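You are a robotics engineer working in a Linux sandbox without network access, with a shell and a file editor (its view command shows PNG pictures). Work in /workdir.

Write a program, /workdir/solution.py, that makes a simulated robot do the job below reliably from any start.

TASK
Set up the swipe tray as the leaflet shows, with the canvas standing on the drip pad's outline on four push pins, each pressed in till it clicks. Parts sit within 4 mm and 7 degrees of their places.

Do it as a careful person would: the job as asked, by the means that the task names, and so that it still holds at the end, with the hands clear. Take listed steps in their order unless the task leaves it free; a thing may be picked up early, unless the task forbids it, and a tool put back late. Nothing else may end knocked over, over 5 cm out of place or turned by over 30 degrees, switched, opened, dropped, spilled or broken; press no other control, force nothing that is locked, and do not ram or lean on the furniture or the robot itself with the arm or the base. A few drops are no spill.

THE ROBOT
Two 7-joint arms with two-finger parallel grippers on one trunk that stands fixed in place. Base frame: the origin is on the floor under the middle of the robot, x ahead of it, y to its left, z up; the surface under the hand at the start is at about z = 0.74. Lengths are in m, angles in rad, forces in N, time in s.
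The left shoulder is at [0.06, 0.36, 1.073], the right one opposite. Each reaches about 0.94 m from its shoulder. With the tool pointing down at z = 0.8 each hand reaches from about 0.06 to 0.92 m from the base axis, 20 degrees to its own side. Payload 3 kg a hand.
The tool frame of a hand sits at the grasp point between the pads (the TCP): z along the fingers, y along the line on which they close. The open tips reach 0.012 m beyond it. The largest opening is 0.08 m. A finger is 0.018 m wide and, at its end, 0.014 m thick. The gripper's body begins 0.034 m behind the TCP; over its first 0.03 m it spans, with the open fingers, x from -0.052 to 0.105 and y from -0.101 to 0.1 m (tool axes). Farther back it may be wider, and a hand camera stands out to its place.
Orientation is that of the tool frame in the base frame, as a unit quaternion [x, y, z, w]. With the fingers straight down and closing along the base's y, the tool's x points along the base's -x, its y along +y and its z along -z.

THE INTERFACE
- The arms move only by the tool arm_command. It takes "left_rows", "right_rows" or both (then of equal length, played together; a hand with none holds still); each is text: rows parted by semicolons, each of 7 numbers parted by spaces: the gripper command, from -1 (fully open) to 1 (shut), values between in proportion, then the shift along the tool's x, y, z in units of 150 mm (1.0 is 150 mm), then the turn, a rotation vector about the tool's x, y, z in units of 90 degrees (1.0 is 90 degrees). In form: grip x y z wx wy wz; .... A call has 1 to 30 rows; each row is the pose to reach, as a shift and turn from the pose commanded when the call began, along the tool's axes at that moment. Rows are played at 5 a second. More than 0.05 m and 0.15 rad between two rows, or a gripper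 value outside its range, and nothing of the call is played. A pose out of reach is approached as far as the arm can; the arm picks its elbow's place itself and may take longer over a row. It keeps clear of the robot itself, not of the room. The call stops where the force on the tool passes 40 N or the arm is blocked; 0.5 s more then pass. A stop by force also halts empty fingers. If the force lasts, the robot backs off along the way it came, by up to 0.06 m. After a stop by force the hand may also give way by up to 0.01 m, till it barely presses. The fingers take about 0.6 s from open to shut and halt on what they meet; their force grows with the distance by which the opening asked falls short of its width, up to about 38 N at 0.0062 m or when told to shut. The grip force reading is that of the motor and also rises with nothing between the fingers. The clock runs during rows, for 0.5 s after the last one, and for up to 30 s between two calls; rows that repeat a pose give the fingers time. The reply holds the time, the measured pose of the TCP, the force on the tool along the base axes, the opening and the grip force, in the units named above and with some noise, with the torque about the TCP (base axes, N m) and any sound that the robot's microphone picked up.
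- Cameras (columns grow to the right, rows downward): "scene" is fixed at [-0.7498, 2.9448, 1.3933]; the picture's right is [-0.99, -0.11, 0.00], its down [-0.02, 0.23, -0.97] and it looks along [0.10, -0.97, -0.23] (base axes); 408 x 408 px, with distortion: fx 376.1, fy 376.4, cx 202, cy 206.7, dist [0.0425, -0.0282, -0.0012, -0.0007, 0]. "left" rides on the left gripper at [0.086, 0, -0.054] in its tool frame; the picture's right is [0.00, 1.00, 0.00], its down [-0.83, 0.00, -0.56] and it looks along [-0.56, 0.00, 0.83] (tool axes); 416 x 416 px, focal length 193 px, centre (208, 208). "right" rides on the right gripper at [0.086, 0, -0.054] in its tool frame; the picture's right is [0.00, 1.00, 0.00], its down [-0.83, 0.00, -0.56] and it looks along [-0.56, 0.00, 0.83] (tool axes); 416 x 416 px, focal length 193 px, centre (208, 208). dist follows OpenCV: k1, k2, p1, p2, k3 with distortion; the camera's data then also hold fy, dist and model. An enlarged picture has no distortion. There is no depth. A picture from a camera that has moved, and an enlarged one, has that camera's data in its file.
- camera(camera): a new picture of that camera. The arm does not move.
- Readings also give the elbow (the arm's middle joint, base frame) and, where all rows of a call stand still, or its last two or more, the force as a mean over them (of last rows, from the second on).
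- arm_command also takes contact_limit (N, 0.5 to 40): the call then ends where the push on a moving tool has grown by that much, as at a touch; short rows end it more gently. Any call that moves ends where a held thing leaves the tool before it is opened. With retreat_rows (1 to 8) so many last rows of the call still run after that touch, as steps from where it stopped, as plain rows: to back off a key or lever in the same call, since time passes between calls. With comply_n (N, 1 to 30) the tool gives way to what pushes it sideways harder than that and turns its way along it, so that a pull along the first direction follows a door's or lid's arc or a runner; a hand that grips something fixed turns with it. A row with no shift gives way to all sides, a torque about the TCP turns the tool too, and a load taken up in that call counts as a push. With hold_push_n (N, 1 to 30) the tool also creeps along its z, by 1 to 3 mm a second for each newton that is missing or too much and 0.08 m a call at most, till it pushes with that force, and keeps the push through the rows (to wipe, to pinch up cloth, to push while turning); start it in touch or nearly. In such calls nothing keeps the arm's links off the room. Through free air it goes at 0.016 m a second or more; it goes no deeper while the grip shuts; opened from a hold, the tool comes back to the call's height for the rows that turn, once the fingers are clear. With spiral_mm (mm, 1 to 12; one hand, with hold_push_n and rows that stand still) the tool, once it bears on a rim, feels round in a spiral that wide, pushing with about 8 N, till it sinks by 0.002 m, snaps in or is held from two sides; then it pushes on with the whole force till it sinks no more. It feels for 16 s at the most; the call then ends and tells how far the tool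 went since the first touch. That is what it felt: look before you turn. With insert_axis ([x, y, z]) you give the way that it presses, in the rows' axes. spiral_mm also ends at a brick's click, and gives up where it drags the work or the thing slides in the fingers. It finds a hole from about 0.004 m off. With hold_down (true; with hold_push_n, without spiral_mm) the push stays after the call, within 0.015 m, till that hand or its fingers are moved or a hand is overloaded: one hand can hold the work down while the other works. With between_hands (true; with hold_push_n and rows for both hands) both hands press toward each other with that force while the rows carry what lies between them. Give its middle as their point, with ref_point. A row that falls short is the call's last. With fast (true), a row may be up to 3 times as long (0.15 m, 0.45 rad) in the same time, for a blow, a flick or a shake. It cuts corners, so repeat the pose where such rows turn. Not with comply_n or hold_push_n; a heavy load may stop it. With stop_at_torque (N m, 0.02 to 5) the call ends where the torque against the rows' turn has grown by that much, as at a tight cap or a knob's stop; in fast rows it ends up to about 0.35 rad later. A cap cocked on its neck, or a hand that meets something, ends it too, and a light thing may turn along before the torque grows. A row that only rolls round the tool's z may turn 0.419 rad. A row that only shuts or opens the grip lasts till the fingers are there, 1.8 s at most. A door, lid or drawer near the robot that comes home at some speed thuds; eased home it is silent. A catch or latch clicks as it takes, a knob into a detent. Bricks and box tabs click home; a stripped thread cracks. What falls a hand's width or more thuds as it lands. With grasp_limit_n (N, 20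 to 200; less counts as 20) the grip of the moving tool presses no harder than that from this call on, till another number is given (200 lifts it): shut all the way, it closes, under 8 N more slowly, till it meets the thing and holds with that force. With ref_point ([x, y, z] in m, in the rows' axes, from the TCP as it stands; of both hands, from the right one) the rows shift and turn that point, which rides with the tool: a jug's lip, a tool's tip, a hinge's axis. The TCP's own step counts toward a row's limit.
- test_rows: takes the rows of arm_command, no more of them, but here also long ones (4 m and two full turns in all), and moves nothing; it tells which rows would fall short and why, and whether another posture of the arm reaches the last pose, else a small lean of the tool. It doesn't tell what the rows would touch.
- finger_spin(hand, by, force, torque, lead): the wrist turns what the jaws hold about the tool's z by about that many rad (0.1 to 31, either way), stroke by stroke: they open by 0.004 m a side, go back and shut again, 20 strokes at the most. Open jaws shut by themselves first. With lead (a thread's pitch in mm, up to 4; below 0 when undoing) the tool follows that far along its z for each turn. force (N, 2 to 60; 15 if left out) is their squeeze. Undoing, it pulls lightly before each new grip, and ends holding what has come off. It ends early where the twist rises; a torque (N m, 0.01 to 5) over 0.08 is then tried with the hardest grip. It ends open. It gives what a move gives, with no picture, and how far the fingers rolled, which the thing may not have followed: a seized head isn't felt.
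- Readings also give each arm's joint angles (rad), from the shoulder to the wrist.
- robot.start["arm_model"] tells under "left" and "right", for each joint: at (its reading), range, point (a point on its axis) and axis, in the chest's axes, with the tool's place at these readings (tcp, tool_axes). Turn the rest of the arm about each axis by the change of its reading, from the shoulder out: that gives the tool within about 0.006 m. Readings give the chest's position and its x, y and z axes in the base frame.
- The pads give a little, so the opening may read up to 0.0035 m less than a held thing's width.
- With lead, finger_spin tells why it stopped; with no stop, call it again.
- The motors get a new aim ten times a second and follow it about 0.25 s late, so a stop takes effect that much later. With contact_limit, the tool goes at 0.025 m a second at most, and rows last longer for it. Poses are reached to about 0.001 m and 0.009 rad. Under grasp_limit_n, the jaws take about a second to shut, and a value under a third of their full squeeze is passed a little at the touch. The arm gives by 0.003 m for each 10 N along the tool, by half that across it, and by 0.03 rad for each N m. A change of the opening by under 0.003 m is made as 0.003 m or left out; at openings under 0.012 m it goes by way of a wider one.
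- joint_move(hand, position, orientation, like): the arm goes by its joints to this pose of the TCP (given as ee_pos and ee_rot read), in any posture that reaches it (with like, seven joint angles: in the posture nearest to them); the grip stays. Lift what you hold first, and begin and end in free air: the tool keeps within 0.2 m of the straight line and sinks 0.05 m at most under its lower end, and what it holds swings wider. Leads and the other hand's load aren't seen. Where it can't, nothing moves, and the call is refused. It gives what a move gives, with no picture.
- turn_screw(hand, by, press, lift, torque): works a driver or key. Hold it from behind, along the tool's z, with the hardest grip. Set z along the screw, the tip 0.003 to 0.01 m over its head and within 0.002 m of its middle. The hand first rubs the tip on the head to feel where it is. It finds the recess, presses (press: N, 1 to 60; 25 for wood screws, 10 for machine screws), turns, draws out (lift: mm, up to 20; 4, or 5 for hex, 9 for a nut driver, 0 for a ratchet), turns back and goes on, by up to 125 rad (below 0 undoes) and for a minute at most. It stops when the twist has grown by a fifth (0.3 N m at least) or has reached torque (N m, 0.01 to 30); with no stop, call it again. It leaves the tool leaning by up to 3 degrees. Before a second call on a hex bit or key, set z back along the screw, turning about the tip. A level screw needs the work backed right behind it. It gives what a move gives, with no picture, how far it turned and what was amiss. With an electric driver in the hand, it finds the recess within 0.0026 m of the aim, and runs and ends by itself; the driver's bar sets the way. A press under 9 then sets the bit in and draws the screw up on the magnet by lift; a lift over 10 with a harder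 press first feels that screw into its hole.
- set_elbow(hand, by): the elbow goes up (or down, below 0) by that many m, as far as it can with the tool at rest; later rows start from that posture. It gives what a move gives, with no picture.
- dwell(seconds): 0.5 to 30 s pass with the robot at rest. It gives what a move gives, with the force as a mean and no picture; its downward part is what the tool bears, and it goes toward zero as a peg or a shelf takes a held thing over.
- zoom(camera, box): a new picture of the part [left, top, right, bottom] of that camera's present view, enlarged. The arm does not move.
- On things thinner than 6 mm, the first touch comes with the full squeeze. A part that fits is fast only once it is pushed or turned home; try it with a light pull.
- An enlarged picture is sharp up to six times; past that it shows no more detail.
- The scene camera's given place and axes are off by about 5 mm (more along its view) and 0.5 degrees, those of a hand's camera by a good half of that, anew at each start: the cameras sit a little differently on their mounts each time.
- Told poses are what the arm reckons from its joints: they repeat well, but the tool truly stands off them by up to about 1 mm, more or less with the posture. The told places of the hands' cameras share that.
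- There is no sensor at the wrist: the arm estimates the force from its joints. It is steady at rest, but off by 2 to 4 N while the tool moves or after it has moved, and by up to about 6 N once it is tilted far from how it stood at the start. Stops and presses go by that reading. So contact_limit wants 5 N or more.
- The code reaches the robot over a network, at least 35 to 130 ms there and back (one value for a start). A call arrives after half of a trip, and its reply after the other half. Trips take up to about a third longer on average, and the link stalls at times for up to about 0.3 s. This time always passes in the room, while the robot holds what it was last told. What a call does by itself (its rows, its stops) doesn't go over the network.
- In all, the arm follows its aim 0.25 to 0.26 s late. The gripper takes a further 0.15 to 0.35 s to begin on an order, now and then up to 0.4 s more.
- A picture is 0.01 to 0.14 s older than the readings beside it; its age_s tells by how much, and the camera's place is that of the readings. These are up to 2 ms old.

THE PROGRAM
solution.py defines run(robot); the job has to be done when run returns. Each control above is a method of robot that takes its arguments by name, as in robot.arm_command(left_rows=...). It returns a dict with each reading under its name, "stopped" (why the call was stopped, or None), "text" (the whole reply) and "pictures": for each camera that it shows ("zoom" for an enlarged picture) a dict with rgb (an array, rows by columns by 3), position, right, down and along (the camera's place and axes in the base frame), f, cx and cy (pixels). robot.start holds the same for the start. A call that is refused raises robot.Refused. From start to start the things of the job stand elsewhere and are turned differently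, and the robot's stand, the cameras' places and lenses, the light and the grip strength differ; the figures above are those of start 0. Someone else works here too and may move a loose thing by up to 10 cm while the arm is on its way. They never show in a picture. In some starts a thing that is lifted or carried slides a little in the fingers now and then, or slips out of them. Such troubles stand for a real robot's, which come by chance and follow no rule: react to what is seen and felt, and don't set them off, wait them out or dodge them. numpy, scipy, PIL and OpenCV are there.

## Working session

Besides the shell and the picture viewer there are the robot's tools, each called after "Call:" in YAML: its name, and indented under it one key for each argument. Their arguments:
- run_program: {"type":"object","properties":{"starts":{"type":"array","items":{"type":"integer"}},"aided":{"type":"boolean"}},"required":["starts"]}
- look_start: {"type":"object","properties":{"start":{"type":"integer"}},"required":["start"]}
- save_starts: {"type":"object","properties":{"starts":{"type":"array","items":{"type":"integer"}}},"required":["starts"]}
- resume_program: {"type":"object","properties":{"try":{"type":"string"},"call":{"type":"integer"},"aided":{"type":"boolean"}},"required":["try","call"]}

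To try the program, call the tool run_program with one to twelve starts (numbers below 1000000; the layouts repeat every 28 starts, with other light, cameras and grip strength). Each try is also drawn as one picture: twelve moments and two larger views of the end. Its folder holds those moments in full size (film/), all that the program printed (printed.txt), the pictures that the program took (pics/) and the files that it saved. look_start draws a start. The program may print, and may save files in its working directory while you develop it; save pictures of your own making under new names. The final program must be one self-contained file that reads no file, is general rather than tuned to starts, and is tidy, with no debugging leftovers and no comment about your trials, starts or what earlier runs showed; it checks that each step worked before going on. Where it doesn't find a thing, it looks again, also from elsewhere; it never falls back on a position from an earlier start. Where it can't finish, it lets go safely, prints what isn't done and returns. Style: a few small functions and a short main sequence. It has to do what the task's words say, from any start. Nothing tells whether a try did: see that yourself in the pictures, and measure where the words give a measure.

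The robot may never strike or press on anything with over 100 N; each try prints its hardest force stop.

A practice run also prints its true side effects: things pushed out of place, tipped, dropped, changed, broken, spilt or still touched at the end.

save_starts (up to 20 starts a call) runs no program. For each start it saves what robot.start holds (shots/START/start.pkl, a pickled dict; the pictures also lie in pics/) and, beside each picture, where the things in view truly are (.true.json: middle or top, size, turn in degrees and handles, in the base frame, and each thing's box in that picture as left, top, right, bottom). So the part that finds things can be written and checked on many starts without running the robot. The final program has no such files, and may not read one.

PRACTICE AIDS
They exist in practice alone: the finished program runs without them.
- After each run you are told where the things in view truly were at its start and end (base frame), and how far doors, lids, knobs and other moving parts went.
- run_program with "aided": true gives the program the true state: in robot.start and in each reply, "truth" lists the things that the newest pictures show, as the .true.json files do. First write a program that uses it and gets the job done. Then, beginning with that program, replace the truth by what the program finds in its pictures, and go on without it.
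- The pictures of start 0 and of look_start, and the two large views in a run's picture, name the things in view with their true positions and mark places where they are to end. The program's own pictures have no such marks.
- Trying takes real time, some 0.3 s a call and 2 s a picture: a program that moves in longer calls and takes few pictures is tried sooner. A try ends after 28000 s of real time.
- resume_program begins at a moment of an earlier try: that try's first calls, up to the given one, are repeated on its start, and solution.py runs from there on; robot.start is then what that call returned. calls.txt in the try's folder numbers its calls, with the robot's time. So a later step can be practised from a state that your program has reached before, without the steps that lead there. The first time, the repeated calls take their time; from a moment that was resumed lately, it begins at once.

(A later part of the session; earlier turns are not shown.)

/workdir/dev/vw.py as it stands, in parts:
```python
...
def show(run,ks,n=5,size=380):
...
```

Call:
run_program:
  starts: [168,169,170,171,172,175,176,177,178,179,182,191]

```text
start 168: the program ran to its end; ended at 1458 s after 746 calls; force stops 0; side effects: none; picture: runs/046_start168/film.png
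truly, at the start (base frame, m): small blank canvas middle [0.49, 0.27, 0.757], turned 0.0 degrees; white paint pot middle [0.516, -0.283, 0.771], turned 25.0 degrees; copper paint pot middle [0.749, -0.365, 0.761], turned 46.0 degrees; teal paint pot middle [0.608, -0.362, 0.771], turned -77.0 degrees; navy paint pot middle [0.398, -0.299, 0.771], turned -76.0 degrees; umber paint pot middle [0.519, -0.419, 0.771], turned 114.0 degrees; yellow paint pot middle [0.398, -0.486, 0.761], turned -161.0 degrees; swipe card middle [0.667, -0.3, 0.787], turned 0.0 degrees; dotting stylus middle [0.665, -0.396, 0.814], turned -90.0 degrees; giant push pin middle [0.512, 0.399, 0.752], turned 14.0 degrees; giant push pin middle [0.653, 0.423, 0.752], turned 70.0 degrees; giant push pin middle [0.671, 0.253, 0.761], turned -122.0 degrees; giant push pin middle [0.719, 0.332, 0.756], turned -25.0 degrees; swipe tray middle [0.52, -0.035, 0.773], turned -90.0 degrees; swipe board middle [0.535, -0.035, 0.767], turned -90.0 degrees; swipe tray leaflet middle [0.869, -0.048, 0.873], turned -91.0 degrees
truly, at the end (base frame, m): small blank canvas middle [0.477, -0.036, 0.785], turned 90.0 degrees; white paint pot middle [0.621, 0.113, 0.775], turned 6.0 degrees; copper paint pot middle [0.621, 0.054, 0.775], turned 26.0 degrees; teal paint pot middle [0.621, -0.007, 0.775], turned 55.0 degrees; navy paint pot middle [0.62, -0.067, 0.775], turned -106.0 degrees; umber paint pot middle [0.621, -0.125, 0.775], turned 99.0 degrees; yellow paint pot middle [0.621, -0.187, 0.775], turned 56.0 degrees; swipe card middle [0.477, 0.122, 0.791], turned 90.0 degrees; dotting stylus middle [0.479, -0.195, 0.818], turned -90.0 degrees; giant push pin middle [0.416, 0.051, 0.77], turned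 44.0 degrees; giant push pin middle [0.538, 0.051, 0.769], turned 77.0 degrees; giant push pin middle [0.416, -0.122, 0.769], turned 29.0 degrees; giant push pin middle [0.539, -0.122, 0.77], turned -61.0 degrees
The swipe tray is set up.

start 169: the program ran to its end; ended at 1299 s after 644 calls; force stops 0; side effects: none; picture: runs/046_start169/film.png
truly, at the start (base frame, m): small blank canvas middle [0.387, 0.26, 0.757], turned -76.0 degrees; white paint pot middle [0.293, -0.519, 0.762], turned 129.0 degrees; copper paint pot middle [0.405, -0.345, 0.771], turned -90.0 degrees; teal paint pot middle [0.51, -0.419, 0.771], turned 140.0 degrees; navy paint pot middle [0.321, -0.335, 0.771], turned 22.0 degrees; umber paint pot middle [0.413, -0.457, 0.771], turned 25.0 degrees; yellow paint pot middle [0.516, -0.54, 0.761], turned -176.0 degrees; swipe card middle [0.567, -0.35, 0.787], turned 0.0 degrees; dotting stylus middle [0.564, -0.446, 0.814], turned -90.0 degrees; giant push pin middle [0.609, 0.352, 0.756], turned 61.0 degrees; giant push pin middle [0.545, 0.243, 0.768], turned -90.0 degrees; giant push pin middle [0.662, 0.154, 0.752], turned 118.0 degrees; giant push pin middle [0.508, 0.365, 0.756], turned 116.0 degrees; swipe tray leaflet middle [0.76, -0.135, 0.873], turned -87.0 degrees; swipe tray middle [0.42, -0.085, 0.773], turned -90.0 degrees; swipe board middle [0.435, -0.085, 0.767], turned -90.0 degrees
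truly, at the end (base frame, m): small blank canvas middle [0.377, -0.085, 0.785], turned -90.0 degrees; white paint pot middle [0.52, 0.065, 0.775], turned 144.0 degrees; copper paint pot middle [0.52, 0.005, 0.775], turned -135.0 degrees; teal paint pot middle [0.52, -0.055, 0.775], turned 169.0 degrees; navy paint pot middle [0.52, -0.116, 0.775], turned -38.0 degrees; umber paint pot middle [0.522, -0.176, 0.775], turned 41.0 degrees; yellow paint pot middle [0.52, -0.235, 0.775], turned 12.0 degrees; swipe card middle [0.376, 0.073, 0.791], turned 90.0 degrees; dotting stylus middle [0.376, -0.245, 0.818], turned -14.0 degrees; giant push pin middle [0.438, -0.171, 0.769], turned 91.0 degrees; giant push pin middle [0.315, 0.001, 0.769], turned -90.0 degrees; giant push pin middle [0.316, -0.172, 0.77], turned 61.0 degrees; giant push pin middle [0.437, 0.002, 0.77], turned -29.0 degrees
The swipe tray is set up.

start 170: the program ran to its end; ended at 1299 s after 655 calls; force stops 0; side effects: none; picture: runs/046_start170/film.png
truly, at the start (base frame, m): small blank canvas middle [0.43, 0.257, 0.757], turned 177.0 degrees; white paint pot middle [0.553, -0.274, 0.771], turned -72.0 degrees; copper paint pot middle [0.455, -0.295, 0.771], turned -90.0 degrees; teal paint pot middle [0.512, -0.364, 0.771], turned -172.0 degrees; umber paint pot middle [0.501, -0.495, 0.761], turned 174.0 degrees; yellow paint pot middle [0.423, -0.397, 0.771], turned 106.0 degrees; swipe card middle [0.617, -0.3, 0.787], turned 0.0 degrees; dotting stylus middle [0.614, -0.396, 0.814], turned -90.0 degrees; giant push pin middle [0.701, 0.261, 0.752], turned 10.0 degrees; giant push pin middle [0.568, 0.316, 0.761], turned -35.0 degrees; giant push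 pin middle [0.673, 0.021, 0.752], turned 1.0 degrees; giant push pin middle [0.633, 0.331, 0.761], turned 173.0 degrees; swipe tray leaflet middle [0.82, -0.046, 0.873], turned -92.0 degrees; swipe tray middle [0.47, -0.035, 0.773], turned -90.0 degrees; swipe board middle [0.485, -0.035, 0.767], turned -90.0 degrees
truly, at the end (base frame, m): small blank canvas middle [0.427, -0.036, 0.785], turned 90.0 degrees; white paint pot middle [0.57, 0.115, 0.775], turned -101.0 degrees; copper paint pot middle [0.57, 0.055, 0.775], turned -122.0 degrees; teal paint pot middle [0.571, -0.005, 0.775], turned -156.0 degrees; navy paint pot middle [0.571, -0.065, 0.775], turned -75.0 degrees; umber paint pot middle [0.571, -0.126, 0.775], turned 41.0 degrees; yellow paint pot middle [0.571, -0.185, 0.775], turned 92.0 degrees; swipe card middle [0.426, 0.121, 0.791], turned 90.0 degrees; dotting stylus middle [0.429, -0.193, 0.818], turned -74.0 degrees; giant push pin middle [0.366, 0.05, 0.769], turned -165.0 degrees; giant push pin middle [0.488, -0.123, 0.769], turned 60.0 degrees; giant push pin middle [0.366, -0.123, 0.77], turned -135.0 degrees; giant push pin middle [0.488, 0.05, 0.77], turned 135.0 degrees
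The swipe tray is set up.

start 171: the program ran to its end; ended at 1293 s after 620 calls; force stops 0; side effects: none; picture: runs/046_start171/film.png
truly, at the start (base frame, m): small blank canvas middle [0.371, 0.348, 0.757], turned -100.0 degrees; white paint pot middle [0.49, -0.295, 0.771], turned -90.0 degrees; copper paint pot middle [0.485, -0.387, 0.771], turned 61.0 degrees; teal paint pot middle [0.583, -0.492, 0.761], turned 8.0 degrees; swipe card middle [0.567, -0.3, 0.787], turned 0.0 degrees; dotting stylus middle [0.564, -0.396, 0.814], turned -90.0 degrees; giant push pin middle [0.651, 0.123, 0.752], turned 164.0 degrees; giant push pin middle [0.602, 0.412, 0.752], turned 3.0 degrees; giant push pin middle [0.477, 0.446, 0.752], turned 144.0 degrees; giant push pin middle [0.641, 0.266, 0.752], turned 23.0 degrees; swipe tray leaflet middle [0.772, -0.074, 0.873], turned -102.0 degrees; swipe tray middle [0.42, -0.035, 0.773], turned -90.0 degrees; swipe board middle [0.435, -0.035, 0.767], turned -90.0 degrees
truly, at the end (base frame, m): small blank canvas middle [0.377, -0.037, 0.785], turned -91.0 degrees; white paint pot middle [0.52, 0.113, 0.775], turned -120.0 degrees; copper paint pot middle [0.521, 0.054, 0.775], turned 31.0 degrees; teal paint pot middle [0.521, -0.007, 0.775], turned -106.0 degrees; navy paint pot middle [0.52, -0.066, 0.775], turned -76.0 degrees; umber paint pot middle [0.521, -0.127, 0.775], turned -47.0 degrees; yellow paint pot middle [0.521, -0.187, 0.775], turned -166.0 degrees; swipe card middle [0.377, 0.125, 0.791], turned 90.0 degrees; dotting stylus middle [0.377, -0.195, 0.818], turned -62.0 degrees; giant push pin middle [0.437, -0.124, 0.769], turned 70.0 degrees; giant push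 pin middle [0.316, 0.05, 0.769], turned 120.0 degrees; giant push pin middle [0.315, -0.123, 0.77], turned 46.0 degrees; giant push pin middle [0.438, 0.049, 0.77], turned 105.0 degrees
The swipe tray is set up.

start 172: the program ran to its end; ended at 1257 s after 632 calls; force stops 0; side effects: none; picture: runs/046_start172/film.png
truly, at the start (base frame, m): small blank canvas middle [0.512, 0.365, 0.757], turned -177.0 degrees; white paint pot middle [0.59, -0.245, 0.771], turned -90.0 degrees; copper paint pot middle [0.515, -0.26, 0.771], turned 52.0 degrees; teal paint pot middle [0.579, -0.372, 0.771], turned 129.0 degrees; navy paint pot middle [0.431, -0.263, 0.771], turned -76.0 degrees; umber paint pot middle [0.498, -0.381, 0.771], turned 81.0 degrees; yellow paint pot middle [0.402, -0.363, 0.771], turned -163.0 degrees; swipe card middle [0.667, -0.25, 0.787], turned 0.0 degrees; dotting stylus middle [0.664, -0.346, 0.814], turned -90.0 degrees; giant push pin middle [0.516, 0.26, 0.761], turned 145.0 degrees; giant push pin middle [0.684, 0.505, 0.752], turned -90.0 degrees; giant push pin middle [0.695, -0.01, 0.761], turned -28.0 degrees; giant push pin middle [0.72, 0.077, 0.756], turned -27.0 degrees; swipe tray leaflet middle [0.848, -0.048, 0.873], turned -89.0 degrees; swipe tray middle [0.52, 0.015, 0.773], turned -90.0 degrees; swipe board middle [0.535, 0.015, 0.767], turned -90.0 degrees
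truly, at the end (base frame, m): small blank canvas middle [0.478, 0.016, 0.785], turned 90.0 degrees; white paint pot middle [0.62, 0.164, 0.775], turned -119.0 degrees; copper paint pot middle [0.621, 0.104, 0.775], turned 67.0 degrees; teal paint pot middle [0.62, 0.045, 0.775], turned 84.0 degrees; navy paint pot middle [0.62, -0.015, 0.775], turned -121.0 degrees; umber paint pot middle [0.62, -0.074, 0.775], turned 51.0 degrees; yellow paint pot middle [0.62, -0.134, 0.775], turned -178.0 degrees; swipe card middle [0.478, 0.173, 0.791], turned -90.0 degrees; dotting stylus middle [0.479, -0.143, 0.818], turned -59.0 degrees; giant push pin middle [0.416, 0.102, 0.77], turned 164.0 degrees; giant push pin middle [0.417, -0.071, 0.769], turned 1.0 degrees; giant push pin middle [0.539, -0.07, 0.77], turned 91.0 degrees; giant push pin middle [0.538, 0.103, 0.769], turned -106.0 degrees
The swipe tray is set up.

start 175: the program ran to its end; ended at 1320 s after 669 calls; force stops 0; side effects: none; picture: runs/046_start175/film.png
truly, at the start (base frame, m): small blank canvas middle [0.547, 0.37, 0.757], turned -21.0 degrees; white paint pot middle [0.796, -0.345, 0.762], turned -15.0 degrees; copper paint pot middle [0.51, -0.235, 0.771], turned -157.0 degrees; teal paint pot middle [0.653, -0.238, 0.771], turned -180.0 degrees; navy paint pot middle [0.433, -0.264, 0.771], turned -89.0 degrees; umber paint pot middle [0.536, -0.442, 0.761], turned -144.0 degrees; yellow paint pot middle [0.394, -0.439, 0.761], turned -16.0 degrees; swipe card middle [0.717, -0.25, 0.787], turned 0.0 degrees; dotting stylus middle [0.714, -0.346, 0.814], turned -90.0 degrees; giant push pin middle [0.661, 0.473, 0.752], turned 16.0 degrees; giant push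 pin middle [0.725, 0.375, 0.761], turned -12.0 degrees; giant push pin middle [0.736, 0.2, 0.761], turned -147.0 degrees; giant push pin middle [0.787, 0.459, 0.756], turned 32.0 degrees; swipe tray middle [0.57, 0.015, 0.773], turned -90.0 degrees; swipe board middle [0.585, 0.015, 0.767], turned -90.0 degrees
truly, at the end (base frame, m): small blank canvas middle [0.528, 0.015, 0.785], turned -90.0 degrees; white paint pot middle [0.67, 0.164, 0.775], turned -6.0 degrees; copper paint pot middle [0.671, 0.105, 0.775], turned 158.0 degrees; teal paint pot middle [0.67, 0.045, 0.775], turned 151.0 degrees; navy paint pot middle [0.672, -0.016, 0.775], turned -134.0 degrees; umber paint pot middle [0.672, -0.075, 0.775], turned 124.0 degrees; yellow paint pot middle [0.672, -0.136, 0.775], turned -123.0 degrees; swipe card middle [0.527, 0.173, 0.791], turned -90.0 degrees; dotting stylus middle [0.528, -0.144, 0.818], turned -104.0 degrees; giant push pin middle [0.467, 0.102, 0.769], turned -47.0 degrees; giant push pin middle [0.466, -0.071, 0.77], turned 29.0 degrees; giant push pin middle [0.589, 0.102, 0.77], turned 30.0 degrees; giant push pin middle [0.588, -0.071, 0.769], turned 119.0 degrees
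The swipe tray is set up.

start 176: the program ran to its end; ended at 1437 s after 763 calls; force stops 0; side effects: none; picture: runs/046_start176/film.png
truly, at the start (base frame, m): small blank canvas middle [0.56, 0.288, 0.757], turned -169.0 degrees; white paint pot middle [0.69, -0.295, 0.771], turned -90.0 degrees; copper paint pot middle [0.592, -0.337, 0.771], turned 169.0 degrees; teal paint pot middle [0.69, -0.432, 0.771], turned -91.0 degrees; navy paint pot middle [0.49, -0.295, 0.771], turned -120.0 degrees; umber paint pot middle [0.609, -0.426, 0.771], turned -163.0 degrees; yellow paint pot middle [0.526, -0.496, 0.762], turned 157.0 degrees; swipe card middle [0.767, -0.3, 0.787], turned 0.0 degrees; giant push pin middle [0.745, 0.34, 0.768], turned -90.0 degrees; giant push pin middle [0.782, 0.243, 0.761], turned -169.0 degrees; giant push pin middle [0.81, 0.377, 0.754], turned 46.0 degrees; giant push pin middle [0.72, 0.236, 0.761], turned 158.0 degrees; swipe tray middle [0.62, -0.035, 0.773], turned -90.0 degrees; swipe board middle [0.635, -0.035, 0.767], turned -90.0 degrees
truly, at the end (base frame, m): small blank canvas middle [0.582, -0.039, 0.785], turned 90.0 degrees; white paint pot middle [0.726, 0.111, 0.775], turned -45.0 degrees; copper paint pot middle [0.726, 0.051, 0.775], turned 154.0 degrees; teal paint pot middle [0.726, -0.009, 0.775], turned -106.0 degrees; navy paint pot middle [0.726, -0.069, 0.775], turned -166.0 degrees; umber paint pot middle [0.725, -0.129, 0.775], turned -178.0 degrees; yellow paint pot middle [0.725, -0.189, 0.775], turned -56.0 degrees; swipe card middle [0.582, 0.122, 0.791], turned 90.0 degrees; dotting stylus middle [0.581, -0.196, 0.818], turned -120.0 degrees; giant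 push pin middle [0.522, 0.048, 0.769], turned -60.0 degrees; giant push pin middle [0.643, -0.125, 0.769], turned -90.0 degrees; giant push pin middle [0.644, 0.048, 0.77], turned 164.0 degrees; giant push pin middle [0.521, -0.125, 0.77], turned 60.0 degrees
The swipe tray is set up.

start 177: the program ran to its end; ended at 1350 s after 682 calls; force stops 0; side effects: none; picture: runs/046_start177/film.png
truly, at the start (base frame, m): small blank canvas middle [0.405, 0.428, 0.757], turned 62.0 degrees; white paint pot middle [0.503, -0.261, 0.771], turned 75.0 degrees; copper paint pot middle [0.405, -0.245, 0.771], turned -90.0 degrees; teal paint pot middle [0.515, -0.387, 0.771], turned 106.0 degrees; navy paint pot middle [0.329, -0.447, 0.761], turned -5.0 degrees; umber paint pot middle [0.427, -0.441, 0.761], turned 2.0 degrees; yellow paint pot middle [0.297, -0.32, 0.771], turned -50.0 degrees; swipe card middle [0.567, -0.25, 0.787], turned 0.0 degrees; dotting stylus middle [0.564, -0.346, 0.814], turned -90.0 degrees; giant push pin middle [0.411, 0.277, 0.761], turned 142.0 degrees; giant push pin middle [0.596, 0.313, 0.761], turned -23.0 degrees; giant push pin middle [0.348, 0.236, 0.761], turned -32.0 degrees; giant push pin middle [0.649, 0.153, 0.752], turned 110.0 degrees; swipe tray middle [0.42, 0.015, 0.773], turned -90.0 degrees; swipe board middle [0.435, 0.015, 0.767], turned -90.0 degrees; swipe tray leaflet middle [0.759, -0.012, 0.873], turned -91.0 degrees
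truly, at the end (base frame, m): small blank canvas middle [0.377, 0.014, 0.785], turned 90.0 degrees; white paint pot middle [0.521, 0.165, 0.775], turned 34.0 degrees; copper paint pot middle [0.522, 0.104, 0.775], turned -150.0 degrees; teal paint pot middle [0.52, 0.045, 0.775], turned 91.0 degrees; navy paint pot middle [0.521, -0.016, 0.775], turned -138.0 degrees; umber paint pot middle [0.521, -0.077, 0.775], turned -169.0 degrees; yellow paint pot middle [0.52, -0.136, 0.775], turned -140.0 degrees; swipe card middle [0.378, 0.171, 0.791], turned 90.0 degrees; dotting stylus middle [0.379, -0.142, 0.818], turned -74.0 degrees; giant push pin middle [0.438, 0.101, 0.769], turned -179.0 degrees; giant push pin middle [0.316, 0.1, 0.769], turned 60.0 degrees; giant push pin middle [0.439, -0.072, 0.769], turned 91.0 degrees; giant push pin middle [0.317, -0.073, 0.769], turned -57.0 degrees
The swipe tray is set up.

start 178: the program ran to its end; ended at 1178 s after 613 calls; force stops 0; side effects: none; picture: runs/046_start178/film.png
truly, at the start (base frame, m): small blank canvas middle [0.54, 0.32, 0.757], turned 0.0 degrees; white paint pot middle [0.64, -0.245, 0.771], turned -90.0 degrees; copper paint pot middle [0.555, -0.245, 0.771], turned -90.0 degrees; teal paint pot middle [0.64, -0.34, 0.771], turned -90.0 degrees; navy paint pot middle [0.446, -0.26, 0.771], turned -64.0 degrees; umber paint pot middle [0.57, -0.337, 0.771], turned 83.0 degrees; yellow paint pot middle [0.426, -0.376, 0.771], turned -123.0 degrees; swipe card middle [0.717, -0.25, 0.787], turned 0.0 degrees; dotting stylus middle [0.716, -0.346, 0.814], turned -90.0 degrees; giant push pin middle [0.736, 0.248, 0.761], turned -111.0 degrees; giant push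 pin middle [0.573, 0.489, 0.752], turned -129.0 degrees; giant push pin middle [0.687, 0.386, 0.768], turned -123.0 degrees; giant push pin middle [0.764, 0.14, 0.752], turned -19.0 degrees; swipe tray middle [0.57, 0.015, 0.773], turned -90.0 degrees; swipe board middle [0.585, 0.015, 0.767], turned -90.0 degrees; swipe tray leaflet middle [0.902, -0.03, 0.873], turned -85.0 degrees
truly, at the end (base frame, m): small blank canvas middle [0.527, 0.016, 0.785], turned -90.0 degrees; white paint pot middle [0.671, 0.166, 0.775], turned -89.0 degrees; copper paint pot middle [0.672, 0.106, 0.775], turned -79.0 degrees; teal paint pot middle [0.671, 0.047, 0.775], turned -30.0 degrees; navy paint pot middle [0.671, -0.013, 0.775], turned -109.0 degrees; umber paint pot middle [0.672, -0.074, 0.775], turned 69.0 degrees; yellow paint pot middle [0.672, -0.134, 0.775], turned -137.0 degrees; swipe card middle [0.528, 0.175, 0.791], turned 90.0 degrees; dotting stylus middle [0.527, -0.145, 0.818], turned -103.0 degrees; giant push pin middle [0.466, 0.103, 0.769], turned -120.0 degrees; giant push pin middle [0.589, -0.07, 0.769], turned -105.0 degrees; giant push pin middle [0.588, 0.103, 0.77], turned -61.0 degrees; giant push pin middle [0.467, -0.07, 0.77], turned 60.0 degrees
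The swipe tray is set up.

start 179: the program ran to its end; ended at 1259 s after 656 calls; force stops 0; side effects: none; picture: runs/046_start179/film.png
truly, at the start (base frame, m): small blank canvas middle [0.427, 0.319, 0.757], turned -91.0 degrees; white paint pot middle [0.59, -0.295, 0.771], turned -90.0 degrees; copper paint pot middle [0.489, -0.319, 0.771], turned 0.0 degrees; teal paint pot middle [0.573, -0.383, 0.771], turned 66.0 degrees; navy paint pot middle [0.372, -0.315, 0.771], turned 64.0 degrees; umber paint pot middle [0.487, -0.442, 0.771], turned 14.0 degrees; yellow paint pot middle [0.42, -0.39, 0.771], turned -90.0 degrees; swipe card middle [0.667, -0.3, 0.787], turned 0.0 degrees; dotting stylus middle [0.664, -0.396, 0.814], turned -90.0 degrees; giant push pin middle [0.617, 0.412, 0.756], turned 96.0 degrees; giant push pin middle [0.678, 0.346, 0.761], turned 62.0 degrees; giant push pin middle [0.686, 0.111, 0.761], turned -144.0 degrees; giant push pin middle [0.773, 0.205, 0.752], turned 129.0 degrees; swipe tray middle [0.52, -0.035, 0.773], turned -90.0 degrees; swipe board middle [0.535, -0.035, 0.767], turned -90.0 degrees; swipe tray leaflet middle [0.864, -0.058, 0.873], turned -92.0 degrees
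truly, at the end (base frame, m): small blank canvas middle [0.479, -0.033, 0.785], turned -90.0 degrees; white paint pot middle [0.622, 0.115, 0.775], turned -120.0 degrees; copper paint pot middle [0.623, 0.055, 0.775], turned -15.0 degrees; teal paint pot middle [0.622, -0.006, 0.775], turned 126.0 degrees; navy paint pot middle [0.622, -0.064, 0.775], turned 4.0 degrees; umber paint pot middle [0.622, -0.125, 0.775], turned 29.0 degrees; yellow paint pot middle [0.622, -0.184, 0.775], turned -105.0 degrees; swipe card middle [0.478, 0.123, 0.791], turned -90.0 degrees; dotting stylus middle [0.479, -0.195, 0.818], turned -59.0 degrees; giant push pin middle [0.54, 0.053, 0.769], turned 120.0 degrees; giant push pin middle [0.418, -0.12, 0.769], turned 77.0 degrees; giant push pin middle [0.54, -0.12, 0.77], turned 149.0 degrees; giant push pin middle [0.418, 0.053, 0.77], turned -60.0 degrees
The swipe tray is set up.

start 182: the program ran to its end; ended at 1367 s after 686 calls; force stops 0; side effects: none; picture: runs/046_start182/film.png
truly, at the start (base frame, m): small blank canvas middle [0.44, 0.42, 0.757], turned 0.0 degrees; white paint pot middle [0.466, -0.289, 0.771], turned 61.0 degrees; copper paint pot middle [0.471, -0.191, 0.771], turned 49.0 degrees; teal paint pot middle [0.609, -0.338, 0.762], turned 47.0 degrees; navy paint pot middle [0.323, -0.155, 0.771], turned 131.0 degrees; umber paint pot middle [0.305, -0.308, 0.762], turned 91.0 degrees; yellow paint pot middle [0.562, -0.172, 0.771], turned -89.0 degrees; swipe card middle [0.617, -0.15, 0.787], turned 0.0 degrees; dotting stylus middle [0.615, -0.246, 0.814], turned -90.0 degrees; giant push pin middle [0.586, 0.373, 0.761], turned -139.0 degrees; giant push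 pin middle [0.591, 0.572, 0.756], turned 60.0 degrees; giant push pin middle [0.57, 0.419, 0.761], turned 113.0 degrees; giant push pin middle [0.627, 0.342, 0.761], turned -136.0 degrees; swipe tray middle [0.47, 0.115, 0.773], turned -90.0 degrees; swipe board middle [0.485, 0.115, 0.767], turned -90.0 degrees; swipe tray leaflet middle [0.769, 0.108, 0.873], turned -91.0 degrees
truly, at the end (base frame, m): small blank canvas middle [0.428, 0.116, 0.786], turned -89.0 degrees; white paint pot middle [0.571, 0.266, 0.775], turned 1.0 degrees; copper paint pot middle [0.57, 0.206, 0.775], turned 4.0 degrees; teal paint pot middle [0.571, 0.145, 0.775], turned -116.0 degrees; navy paint pot middle [0.57, 0.085, 0.775], turned 72.0 degrees; umber paint pot middle [0.571, 0.025, 0.775], turned 1.0 degrees; yellow paint pot middle [0.572, -0.034, 0.775], turned -149.0 degrees; swipe card middle [0.427, 0.273, 0.791], turned -89.0 degrees; dotting stylus middle [0.426, -0.044, 0.818], turned -73.0 degrees; giant push pin middle [0.368, 0.029, 0.769], turned 60.0 degrees; giant push pin middle [0.489, 0.203, 0.769], turned -62.0 degrees; giant push pin middle [0.49, 0.03, 0.77], turned 107.0 degrees; giant push pin middle [0.367, 0.202, 0.771], turned 16.0 degrees
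The swipe tray is set up.

start 191: the program ran to its end; ended at 1212 s after 632 calls; force stops 0; side effects: none; picture: runs/046_start191/film.png
truly, at the start (base frame, m): small blank canvas middle [0.39, 0.37, 0.757], turned 0.0 degrees; white paint pot middle [0.49, -0.195, 0.771], turned -90.0 degrees; copper paint pot middle [0.376, -0.206, 0.771], turned 160.0 degrees; teal paint pot middle [0.49, -0.29, 0.771], turned -90.0 degrees; navy paint pot middle [0.279, -0.193, 0.771], turned 54.0 degrees; umber paint pot middle [0.572, -0.393, 0.761], turned 166.0 degrees; yellow paint pot middle [0.284, -0.297, 0.771], turned -135.0 degrees; swipe card middle [0.567, -0.2, 0.787], turned 0.0 degrees; dotting stylus middle [0.564, -0.296, 0.814], turned -90.0 degrees; giant push pin middle [0.632, 0.244, 0.753], turned 78.0 degrees; giant push pin middle [0.422, 0.49, 0.754], turned 123.0 degrees; giant push pin middle [0.516, 0.424, 0.761], turned 180.0 degrees; giant push pin middle [0.576, 0.333, 0.761], turned -58.0 degrees; swipe tray leaflet middle [0.766, 0.065, 0.873], turned -99.0 degrees; swipe tray middle [0.42, 0.065, 0.773], turned -90.0 degrees; swipe board middle [0.435, 0.065, 0.767], turned -90.0 degrees
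truly, at the end (base frame, m): small blank canvas middle [0.378, 0.065, 0.785], turned -90.0 degrees; white paint pot middle [0.521, 0.215, 0.775], turned -120.0 degrees; copper paint pot middle [0.522, 0.155, 0.775], turned 114.0 degrees; teal paint pot middle [0.521, 0.095, 0.775], turned -45.0 degrees; navy paint pot middle [0.521, 0.035, 0.775], turned -6.0 degrees; umber paint pot middle [0.522, -0.026, 0.775], turned -26.0 degrees; yellow paint pot middle [0.52, -0.085, 0.775], turned 135.0 degrees; swipe card middle [0.379, 0.222, 0.791], turned 90.0 degrees; dotting stylus middle [0.377, -0.092, 0.818], turned -62.0 degrees; giant push pin middle [0.317, -0.022, 0.769], turned 137.0 degrees; giant push pin middle [0.316, 0.151, 0.77], turned 15.0 degrees; giant push pin middle [0.439, -0.021, 0.77], turned 121.0 degrees; giant push pin middle [0.438, 0.152, 0.769], turned -105.0 degrees
The swipe tray is set up.
```

```bash
cd /workdir; grep "TROUBLE\|SNAG\|REFUSED\| drag \|passed its\|leant\|blocked\|thud\|by joints" runs/046_start*/log.txt | cut -c10-200 | sed 's/log.txt://' | head -50; grep "eased\|feel\|snap" runs/046_start182/log.txt | cut -c1-200; for f in runs/046_start*; do grep WALL $f/log.txt | tail -1; done; grep "board anew" runs/046_start176/log.txt | cut -c1-200
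```

```text
start168/c417 TROUBLE the white pot has slipped out read:609 < play:626 < carry:802 < deliver:1729 < lay_off:1789 < advance:1811 < install:1821 < put_in:2036 < persist:2216 
start168/c474 TROUBLE the copper pot has slipped out read:609 < play:626 < carry:802 < deliver:1729 < lay_off:1789 < advance:1811 < install:1821 < put_in:2036 < persist:2216 
start171/c12    REFUSED joint_move it found no way there; nothing moved left [0.815, -0.293, 0.042, 2.794, 0.452, 0.326, -0.771] [-0.67, -1.16, 1.63, 2.0, 0.72, 1.3, 1.52] [0.305, -0.
start171/c14    REFUSED joint_move it found no way there; nothing moved left [0.093, -0.716, 0.826, 2.402, 0.562, 0.798, 0.391] [-0.67, -1.16, 1.63, 2.0, 0.72, 1.3, 1.52] [0.305, -0.1
start171/c16    REFUSED joint_move it found no way there; nothing moved left [-0.274, -0.911, 1.229, 2.204, 0.606, 1.033, 0.983] [-0.67, -1.16, 1.63, 2.0, 0.72, 1.3, 1.52] [0.305, -0.
start176/c211 TROUBLE the left arm finds no free way travel:747 < pick:1648 < advance:1810 < install:1821 < pin_canvas:1898 < persist:2216 
start176/c571 TROUBLE the card has met something on its way down set_down:1568 < deliver:1738 < lay_off:1789 < advance:1811 < install:1821 < put_in:2036 < persist:2216 
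start176/c623 TROUBLE the card has met something on its way down set_down:1568 < deliver:1738 < lay_off:1789 < free_hands:2056 < regroup:2076 < persist:2213 
start177/c513 TROUBLE the umber pot has slipped out read:609 < play:626 < carry:802 < deliver:1729 < lay_off:1789 < advance:1811 < install:1821 < put_in:2036 < persist:2216 
start182/c514 TROUBLE the right arm finds no free way travel:747 < close_views:1406 < inspect:1498 < install:1818 < put_in:2036 < persist:2216 
start191/c20    REFUSED joint_move it found no way there; nothing moved right [0.822, -0.236, 0.087, 2.745, 0.436, 0.305, -0.707] [-0.72, -1.16, 1.67, 1.9, 0.7, 1.32, 1.56] [0.304, 0.
start191/c22    REFUSED joint_move it found no way there; nothing moved right [0.035, -0.702, 0.885, 2.318, 0.579, 0.826, 0.424] [-0.72, -1.16, 1.67, 1.9, 0.7, 1.32, 1.56] [0.304, 0.1
start191/c24    REFUSED joint_move it found no way there; nothing moved right [-0.335, -0.904, 1.279, 2.114, 0.609, 1.058, 1.018] [-0.72, -1.16, 1.67, 1.9, 0.7, 1.32, 1.56] [0.304, 0.
c135 feel [0.4, -0.3, 6.0] [-2.2, 1.4, 1.4] 
c142     arm_command ['heard: snap'] 
c147    eased 0.001778 [-0.3, -0.3, 2.4] True 
c190 feel [0.6, -0.3, 5.0] [-2.2, 2.6, 11.2] 
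c193     arm_command ['heard: snap'] 
c199    eased 0.0001061 [-0.4, -1.3, 2.6] True 
c263 feel [0.4, -0.5, 6.0] [-2.1, 1.0, 0.7] 
c270     arm_command ['heard: snap'] 
c275    eased 0.0008963 [-0.6, -2.2, 2.7] True 
c336 feel [0.5, -0.1, 4.7] [0.8, 0.7, -1.3] 
c342     arm_command ['heard: snap'] 
c345    eased -0.0003603 [1.3, -0.1, 0.2] True 
c26 WALL joint_move 0.02939 
c220 board anew [578.5 -37.1 753.5 | tilt 0.0 dir 1.7 yaw -0.3] 0.789 [0.1, 0.7, -0.0] #42
c383 board anew [578.4 -37.5 753.5 | tilt 0.0 dir 5.7 yaw -0.3] 0.7242 [-0.8, 0.1, -0.0] #71
c603 board anew [578.1 -37.6 753.5 | tilt 0.0 dir -10.5 yaw -0.2] 0.833 [-0.6, 0.4, -0.0] #111
c656 board anew [580.3 -38.4 753.5 | tilt 0.0 dir -19.6 yaw 0.0] 0.8283 [-0.2, 1.3, -0.0] #117
c726 board anew [580.3 -38.8 753.5 | tilt 0.0 dir -26.5 yaw 0.0] 0.6482 [-2.3, 0.6, -0.0] #132
```

```bash
cd /workdir; sed -n '/^c13[0-9]/,/^c15[0-9]/p' runs/046_start182/log.txt | cut -c1-200;  sed -n '/^c5[4-9][0-9]/,/^c70[0-9]/p' runs/046_start176/log.txt | cut -c1-220; grep REFUSED runs/046_start171/log.txt | cut -c60-
```

```text
c130 in hand pin [1.1 0.1 8.8 | tilt 169.9 dir -178.7 yaw 179.8] 0.6394 0.6394 [0.1, -0.2, 0.1] 0.08676 0.0209  #27
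c131 over [489.9 29.6 780.3 | tilt 0.5 dir -33.2 yaw -44.3] [489.4 29.9 810.1 | tilt 170.3 dir -45.1 yaw 135.7] 8 
c133 confirm [489.6 28.3 768.8 | tilt 0.5 dir -33.2 yaw -44.3] 0.867 [-0.2, -1.4, 0.0] #28
c135     arm_command ['stopped in row 7 (left hand): the force on the tool changed by as much'] 
c135 feel [0.4, -0.3, 6.0] [-2.2, 1.4, 1.4] 
c136    push 0.7951 [-2.7, 1.8, 3.7] 
c137    push 0.7951 [-3.8, 2.6, 8.0] 
c138    push 0.7951 [-4.4, 3.2, 10.7] 
c139    push 0.7947 [-2.7, 3.1, 13.6] 
c140    push 0.7941 [-2.7, 3.4, 15.6] 
c141    push 0.7924 [-2.4, 1.7, 14.7] 
c142     arm_command ['heard: snap'] 
c142    push 0.7908 [-3.1, 2.1, 15.5] 
c143    push 0.7908 [-3.9, 2.6, 18.2] 
c144    push 0.7907 [-4.5, 3.2, 20.9] 
c145    push 0.7906 [-3.6, 4.1, 24.2] 
c147    eased 0.001778 [-0.3, -0.3, 2.4] True 
c149 STEP pin_canvas 2 0 42.34 
c153 inspect canvas [427.7 116.0 761.0 | tilt 0.2 dir -106.0 yaw -89.5] 0.6506 [-0.2, 0.4, -0.1] []  #29
c540 inspect card [767.0 -301.6 787.4 | tilt 3.4 dir -2.1 yaw -0.4] 0.7013 [0.0, 1.9, -0.4] [0.7, 0.41, 0.69, 0.33, 0.42, 0.32, 0.36]  #102
c540 plan card 0 right 4.799 
c540 plan card 0 left inf 
c544 confirm [767.7 -301.5 787.4 | tilt 3.4 dir -1.9 yaw -0.2] 0.5213 [0.6, 0.1, -0.0] #103
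c546 gripped right card [768.4 -321.3 817.1 | tilt 164.6 dir -104.0 yaw -89.3] [-26.8 -0.5 23.7 | tilt 164.9 dir 1.2 yaw -89.8] 0.008 0.008 2 
c546 carry 30 0 [817.1, 821.3, 856.5] 
c549 board [577.9 -38.8 753.5 | tilt 0.0 dir 8.0 yaw -0.3] 0.913 0.913 [-0.5, -1.3, 0.0] #104
c551 in hand card [-18.6 1.3 19.2 | tilt 162.2 dir -3.7 yaw -90.2] 0.4861 0.7342 [8.2, 1.8, -4.5] 3.035 0.008  #105
c551 carry 4 0 [856.1, 815.5, 850.7] 
c553 board [578.0 -38.8 753.5 | tilt 0.0 dir 6.2 yaw -0.4] 0.8763 0.8763 [-0.5, -1.3, 0.0] #106
c555 in hand card [-19.6 0.5 20.8 | tilt 161.5 dir 2.4 yaw -89.5] 0.5341 0.5341 [-1.0, -0.8, 1.6] 2.033 0.008  #107
c556 over [579.2 120.5 791.5 | tilt 0.0 dir 5.7 yaw -90.3] [567.7 119.8 852.5 | tilt 161.8 dir 177.8 yaw -179.9] 8 
c558     arm_command ['stopped in row 1 (right hand): the force on the tool changed by as muc'] 
c558 down [0.0, 0.0, 0.0] [-0.5, -0.1, 25.2] [-1.8, -0.8, 0.3] 
c561     arm_command ['stopped in row 1 (right hand): the force on the tool changed by as muc'] 
c561 down [2.5, 0.0, 0.0] [3.1, 0.7, 28.7] [-1.6, -0.4, 0.2] 
c564     arm_command ['stopped in row 1 (right hand): the force on the tool changed by as muc'] 
c564 down [-2.5, 0.0, 0.0] [-3.2, 1.1, 6.5] [-2.9, -1.4, 1.2] 
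c567     arm_command ['stopped in row 1 (right hand): the force on the tool changed by as muc'] 
c567 down [0.0, 2.5, 0.0] [0.0, 2.6, 7.1] [-3.7, -1.5, 2.1] 
c570     arm_command ['stopped in row 1 (right hand): the force on the tool changed by as muc'] 
c570 down [0.0, -2.5, 0.0] [0.2, -0.6, 7.7] [-2.5, 2.4, 1.4] 
c571 TROUBLE the card has met something on its way down set_down:1568 < deliver:1738 < lay_off:1789 < advance:1811 < install:1821 < put_in:2036 < persist:2216 
c574 carry 26 0 [885.7, 813.7, 842.6] 
c576 board [577.9 -39.1 753.5 | tilt 0.0 dir -16.8 yaw -0.3] 0.6905 0.6905 [-0.5, -1.6, 0.0] #108
c578 in hand card [-19.7 0.0 21.0 | tilt 161.8 dir 3.4 yaw -89.7] 0.502 0.502 [-0.1, -0.5, 0.2] 0.4461 0.008  #109
c579 over [767.0 -303.5 787.7 | tilt 0.0 dir 5.7 yaw 179.7] [766.1 -292.4 842.1 | tilt 161.7 dir 86.8 yaw 90.3] 8 
c581     arm_command ['stopped in row 1 (right hand): the force on the tool changed by as muc'] 
c581 down [0.0, 0.0, 0.0] [1.0, 0.4, 25.8] [0.4, 0.4, 1.1] 
c584     arm_command ['stopped in row 1 (right hand): the force on the tool changed by as muc'] 
c584 down [2.5, 0.0, 0.0] [2.4, -0.1, 25.9] [-0.1, -0.7, 1.1] 
c587     arm_command ['stopped in row 1 (right hand): the force on the tool changed by as muc'] 
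c587 down [-2.5, 0.0, 0.0] [-2.0, -0.2, 6.2] [-0.2, -0.5, 0.4] 
c590     arm_command ['stopped in row 1 (right hand): the force on the tool changed by as muc'] 
c590 down [0.0, 2.5, 0.0] [-0.5, 3.0, 6.2] [-0.7, -0.6, 0.5] 
c593     arm_command ['stopped in row 1 (right hand): the force on the tool changed by as muc'] 
c593 down [0.0, -2.5, 0.0] [-0.3, -2.9, 6.3] [-0.8, -0.9, 0.9] 
c598 board [578.7 -38.1 753.5 | tilt 0.0 dir 2.1 yaw -0.5] 0.8007 0.8007 [0.3, -0.6, 0.0] #110
c603 board anew [578.1 -37.6 753.5 | tilt 0.0 dir -10.5 yaw -0.2] 0.833 [-0.6, 0.4, -0.0] #111
c603 carry 24 0 [1036.6, 813.7, 842.7] 
c605 board [578.4 -38.8 753.5 | tilt 0.0 dir -34.6 yaw -0.3] 0.692 0.6917 [0.3, -1.1, 0.0] #112
c607 in hand card [-19.7 -0.2 21.0 | tilt 162.0 dir 3.9 yaw -89.7] 0.5672 0.5672 [-0.1, -0.4, 0.2] 0.5216 0.008  #113
c608 over [767.2 -303.3 787.7 | tilt 0.0 dir -10.5 yaw 179.8] [766.4 -291.0 842.2 | tilt 161.7 dir 86.5 yaw 89.8] 8 
c610     arm_command ['stopped in row 1 (right hand): the force on the tool changed by as muc'] 
c610 down [0.0, 0.0, 0.0] [-0.3, 0.5, 24.6] [-1.5, 0.2, 0.8] 
c613     arm_command ['stopped in row 1 (right hand): the force on the tool changed by as muc'] 
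c613 down [2.5, 0.0, 0.0] [2.4, 0.3, 25.0] [0.2, -0.8, 0.9] 
c616     arm_command ['stopped in row 1 (right hand): the force on the tool changed by as muc'] 
c616 down [-2.5, 0.0, 0.0] [-2.5, -0.8, 5.6] [-0.1, -0.8, 1.9] 
c619     arm_command ['stopped in row 1 (right hand): the force on the tool changed by as muc'] 
c619 down [0.0, 2.5, 0.0] [-0.0, 2.3, 5.2] [0.2, 0.2, 0.5] 
c622     arm_command ['stopped in row 1 (right hand): the force on the tool changed by as muc'] 
c622 down [0.0, -2.5, 0.0] [-0.1, -3.0, 5.1] [-3.2, 0.8, 1.6] 
c623 TROUBLE the card has met something on its way down set_down:1568 < deliver:1738 < lay_off:1789 < free_hands:2056 < regroup:2076 < persist:2213 
c626 carry 5 0 [879.8, 813.8, 842.7] 
c628 board [578.5 -38.8 753.5 | tilt 0.0 dir -23.2 yaw -0.3] 0.6924 0.6924 [0.4, -1.1, 0.0] #114
c630 in hand card [-19.8 -0.4 21.0 | tilt 162.2 dir 4.4 yaw -89.7] 0.5636 0.5636 [-0.2, -0.4, 0.1] 0.4724 0.008  #115
c631 over [767.2 -303.3 787.7 | tilt 0.0 dir -10.5 yaw 179.8] [766.7 -290.9 842.9 | tilt 162.0 dir 85.8 yaw 90.2] 8 
c633     arm_command ['stopped in row 1 (right hand): the force on the tool changed by as muc'] 
c633 down [0.0, 0.0, 0.0] [-0.2, -0.3, 4.8] [0.9, 0.4, 1.1] 
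c636     arm_command ['stopped in row 1 (right hand): the force on the tool changed by as muc'] 
c636 down [2.5, 0.0, 0.0] [3.5, 0.4, 4.7] [-0.8, 0.2, 1.8] 
c639     arm_command ['stopped in row 1 (right hand): the force on the tool changed by as muc'] 
c639 down [-2.5, 0.0, 0.0] [-0.3, -0.6, 9.1] [3.1, -0.9, 0.1] 
c642     arm_command ['stopped in row 1 (right hand): the force on the tool changed by as muc'] 
c642 down [0.0, 2.5, 0.0] [0.1, 3.2, 4.7] [3.4, 0.2, 0.5] 
c645     arm_command ['stopped in row 1 (right hand): the force on the tool changed by as muc'] 
c645 down [0.0, -2.5, 0.0] [0.2, -3.1, 4.0] [0.7, -1.3, 0.8] 
c651 board [580.5 -39.7 753.5 | tilt 0.0 dir -8.2 yaw -0.0] 0.9126 0.9126 [2.4, -2.0, -0.0] #116
c656 board anew [580.3 -38.4 753.5 | tilt 0.0 dir -19.6 yaw 0.0] 0.8283 [-0.2, 1.3, -0.0] #117
c662 survey (75, -300) [580.3 -38.4 753.5 | tilt 0.0 dir -19.6 yaw 0.0] #118
c662 found card 0 [770.5 -315.3 787.7 | tilt 0.0 dir -19.6 yaw 0.0] 0.7881 
c662 STEP put_in card 2 141.5 
c666 inspect card [767.5 -312.4 787.4 | tilt 2.4 dir -170.2 yaw -0.5] 0.6797 [-2.9, 2.9, -0.4] [0.47, 0.67, 0.29, 0.68, 0.46, 0.41, 0.27]  #119
c666 plan card 0 right 1.918 
c670 confirm [767.8 -312.3 787.4 | tilt 2.4 dir -169.8 yaw -0.1] 0.4428 [0.3, 0.1, -0.0] #120
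c672 gripped right card [766.2 -312.6 816.4 | tilt 165.3 dir -81.2 yaw -91.1] [-7.5 -0.1 28.1 | tilt 165.0 dir -0.3 yaw -90.0] 0.008 0.008 4 
c672 carry 27 0 [816.4, 820.6, 855.8] 
c675 board [580.6 -39.8 753.5 | tilt 0.0 dir -24.9 yaw -0.0] 0.6849 0.6848 [0.3, -1.4, 0.0] #121
c677 in hand card [-7.6 -0.0 28.0 | tilt 165.4 dir -1.6 yaw -90.0] 0.551 0.551 [-0.0, 0.1, -0.1] 0.523 0.008  #122
c678 over [580.2 119.6 791.5 | tilt 0.0 dir -19.6 yaw -90.0] [580.4 120.0 856.4 | tilt 165.4 dir -177.3 yaw 179.9] 8 
c680 down [0.0, 0.0, 0.0] [1.2, -0.8, 0.3] [1.8, 1.3, 0.3] 
c687 inspect card [580.4 120.3 791.2 | tilt 3.9 dir 83.7 yaw 89.8] 0.5408 [-1.0, 1.4, -0.7] [0.54, 0.54]  #123
c687 STEP put_in stylus 0 144 
c692 inspect stylus [770.4 -397.3 813.4 | tilt 1.4 dir -30.4 yaw 0.0] 0.614 [1.9, 1.9, -1.3] [0.61]  #124
c692 plan stylus 0 right 2.146 
c696 confirm [770.4 -397.5 813.4 | tilt 1.4 dir -30.6 yaw -0.2] 0.4714 [0.0, -0.2, -0.0] #125
c698 gripped right stylus [770.8 -397.7 848.3 | tilt 178.2 dir 146.2 yaw -45.0] [0.5 -0.2 34.9 | tilt 179.7 dir -176.4 yaw -45.0] 0.0087 0.009 2 
c699 lifted [-0.4, 0.9, 0.4] 1.4 
c699 carry 15 0 [851.7, 853.4, 912.9] 
c702 board [580.8 -39.3 753.5 | tilt 0.0 dir -29.2 yaw 0.0] 0.7089 0.7089 [0.5, -0.9, 0.0] #126
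ved left [0.815, -0.293, 0.042, 2.794, 0.452, 0.326, -0.771] [-0.67, -1.16, 1.63, 2.0, 0.72, 1.3, 1.52] [0.305, -0.122, 0.958] 
ved left [0.093, -0.716, 0.826, 2.402, 0.562, 0.798, 0.391] [-0.67, -1.16, 1.63, 2.0, 0.72, 1.3, 1.52] [0.305, -0.122, 0.958] 
ved left [-0.274, -0.911, 1.229, 2.204, 0.606, 1.033, 0.983] [-0.67, -1.16, 1.63, 2.0, 0.72, 1.3, 1.52] [0.305, -0.122, 0.958] 
```

```bash
cd /workdir; cat dev/vw.py | head -70
```

```text
import sys,glob,json,pickle,os,time
for _f in sorted(glob.glob('/workdir/dev/p[0-9]*.py')): exec(compile(open(_f).read(),_f,'exec'))
np.set_printoptions(precision=4,suppress=True,linewidth=200)
def mk(d):
    v=View.__new__(View); v.trust=10; v.screen=None; v.__dict__.update(d); v.rgb=v.rgb.astype(np.float32); v.blurred={}; v.free=d.get('free',np.ones(v.rgb.shape[:2],np.uint8)); return v
def load(path,mount=np.eye(4)):
    c=json.load(open(path[:-4]+'.json')); c['rgb']=cv2.imread(path)[:,:,::-1].copy(); return View(c,mount)
def rect(v,O,ex,ey,xr,yr,res,grid=0.01):
    xs=np.arange(xr[0],xr[1],res); ys=np.arange(yr[0],yr[1],res)
    P=np.array(O)+xs[None,:,None]*np.array(ex)+ys[:,None,None]*np.array(ey)
    uv=v.pixels(P).astype(np.float32)
    im=cv2.remap(np.ascontiguousarray(v.rgb[:,:,::-1]).astype(np.uint8),uv[...,0],uv[...,1],cv2.INTER_CUBIC)
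    if grid:
        o=im.copy()
        for k in range(int(np.ceil(xr[0]/grid)),int(np.floor(xr[1]/grid))+1):
            x=int(round((k*grid-xr[0])/res)); cv2.line(o,(x,0),(x,len(ys)),(0,0,255) if k%5==0 else (255,255,0),1); cv2.putText(im,'%g'%round(k*grid*1000),(x+1,10),0,0.3,(255,0,255))
        for k in range(int(np.ceil(yr[0]/grid)),int(np.floor(yr[1]/grid))+1):
            y=int(round((k*grid-yr[0])/res)); cv2.line(o,(0,y),(len(xs),y),(0,0,255) if k%5==0 else (255,255,0),1); cv2.putText(im,'%g'%round(k*grid*1000),(0,y-1),0,0.3,(255,0,255))
        im=cv2.addWeighted(im,0.8,o,0.2,0)
    return im
def bgr(v): return np.ascontiguousarray(v.rgb[:,:,::-1]).astype(np.uint8)
def dots(im,uv,col=(0,0,255),k=1):
    for u,v in np.asarray(uv).reshape(-1,2):
        u,v=int(round((u+.5)*k-.5)),int(round((v+.5)*k-.5))
        if 0<=u<im.shape[1] and 0<=v<im.shape[0]: im[v,u]=col
    return im
def sheet(ims,n=4,path='/tmp/a.png',size=None,flip=False):
    ims=[i[::-1,::-1] if flip else i for i in ims]
    if size: ims=[cv2.resize(i,(size,size),interpolation=cv2.INTER_AREA) for i in ims]
    h=max(i.shape[0] for i in ims); w=max(i.shape[1] for i in ims)
    ims=[np.pad(i,((0,h-i.shape[0]),(0,w-i.shape[1]),(0,0))) for i in ims]
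    while len(ims)%n: ims.append(ims[0]*0)
    cv2.imwrite(path,np.vstack([np.hstack(ims[i:i+n]) for i in range(0,len(ims),n)]))

def draw(v,model,frame,im=None,col=(0,0,255),k=1):
    im=cv2.resize(bgr(v),None,fx=k,fy=k) if im is None else im
    for i,(p,n,c,w) in enumerate(model.edges(frame,v,True)): dots(im,v.pixels(p),col if i==0 else (255,0,255),k)
    return im
def big(v,m,f,k=2,half=None,fine=True):
    im=cv2.resize(bgr(v),None,fx=k,fy=k,interpolation=cv2.INTER_CUBIC)
    for i,(pp,n,cu,w) in enumerate(m.edges(f,v,fine)):
        for u in np.clip((v.pixels(pp)+.5)*k-.5,-9999,9999): cv2.circle(im,tuple(np.round(u).astype(int).tolist()),1,(0,0,255) if i==0 else (255,0,255),-1 if k>2 else 1)
    if half:
        c=np.clip((v.pixels(f[:3,3])*k).astype(int),half,int(416*k)-half); im=im[c[1]-half:c[1]+half,c[0]-half:c[0]+half]
    return im
def note(*a,**k): pass
def stored(run,k):
    d=pickle.load(open(glob.glob(f'/workdir/runs/{run}*')[0]+'/v%03d.pkl'%k,'rb')); d['views']=[mk(v) for v in d['views']]; m=d['model']; d['model']=canvas_model(m) if isinstance(m,tuple) else canvas_model(tuple(HOLES)) if m is None and 'canvas' in d['args'] else {**globals(),**POTS}.get(m) if m and m[0]!='_' else None; return d
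def show(run,ks,n=5,size=380):
    ims=[]
    for k in ks:
        d=stored(run,k)
        for v in d['views']:
            im=(big(v,d['model'],d['frame'],2) if d['model'] else cv2.resize(bgr(v),None,fx=2,fy=2))
            im=im[::-1,::-1].copy(); cv2.putText(im,'%d %s'%(k,d['args'][0]),(8,40),0,1.3,(0,255,255),3); ims.append(im)
    sheet(ims,n,size=size)
```

```bash
cd /workdir; python3 - <<'E'
from dev.st import *
show('046_start176',[105,107,109,122],n=4,size=420)
E
```

```text
(no output)
```

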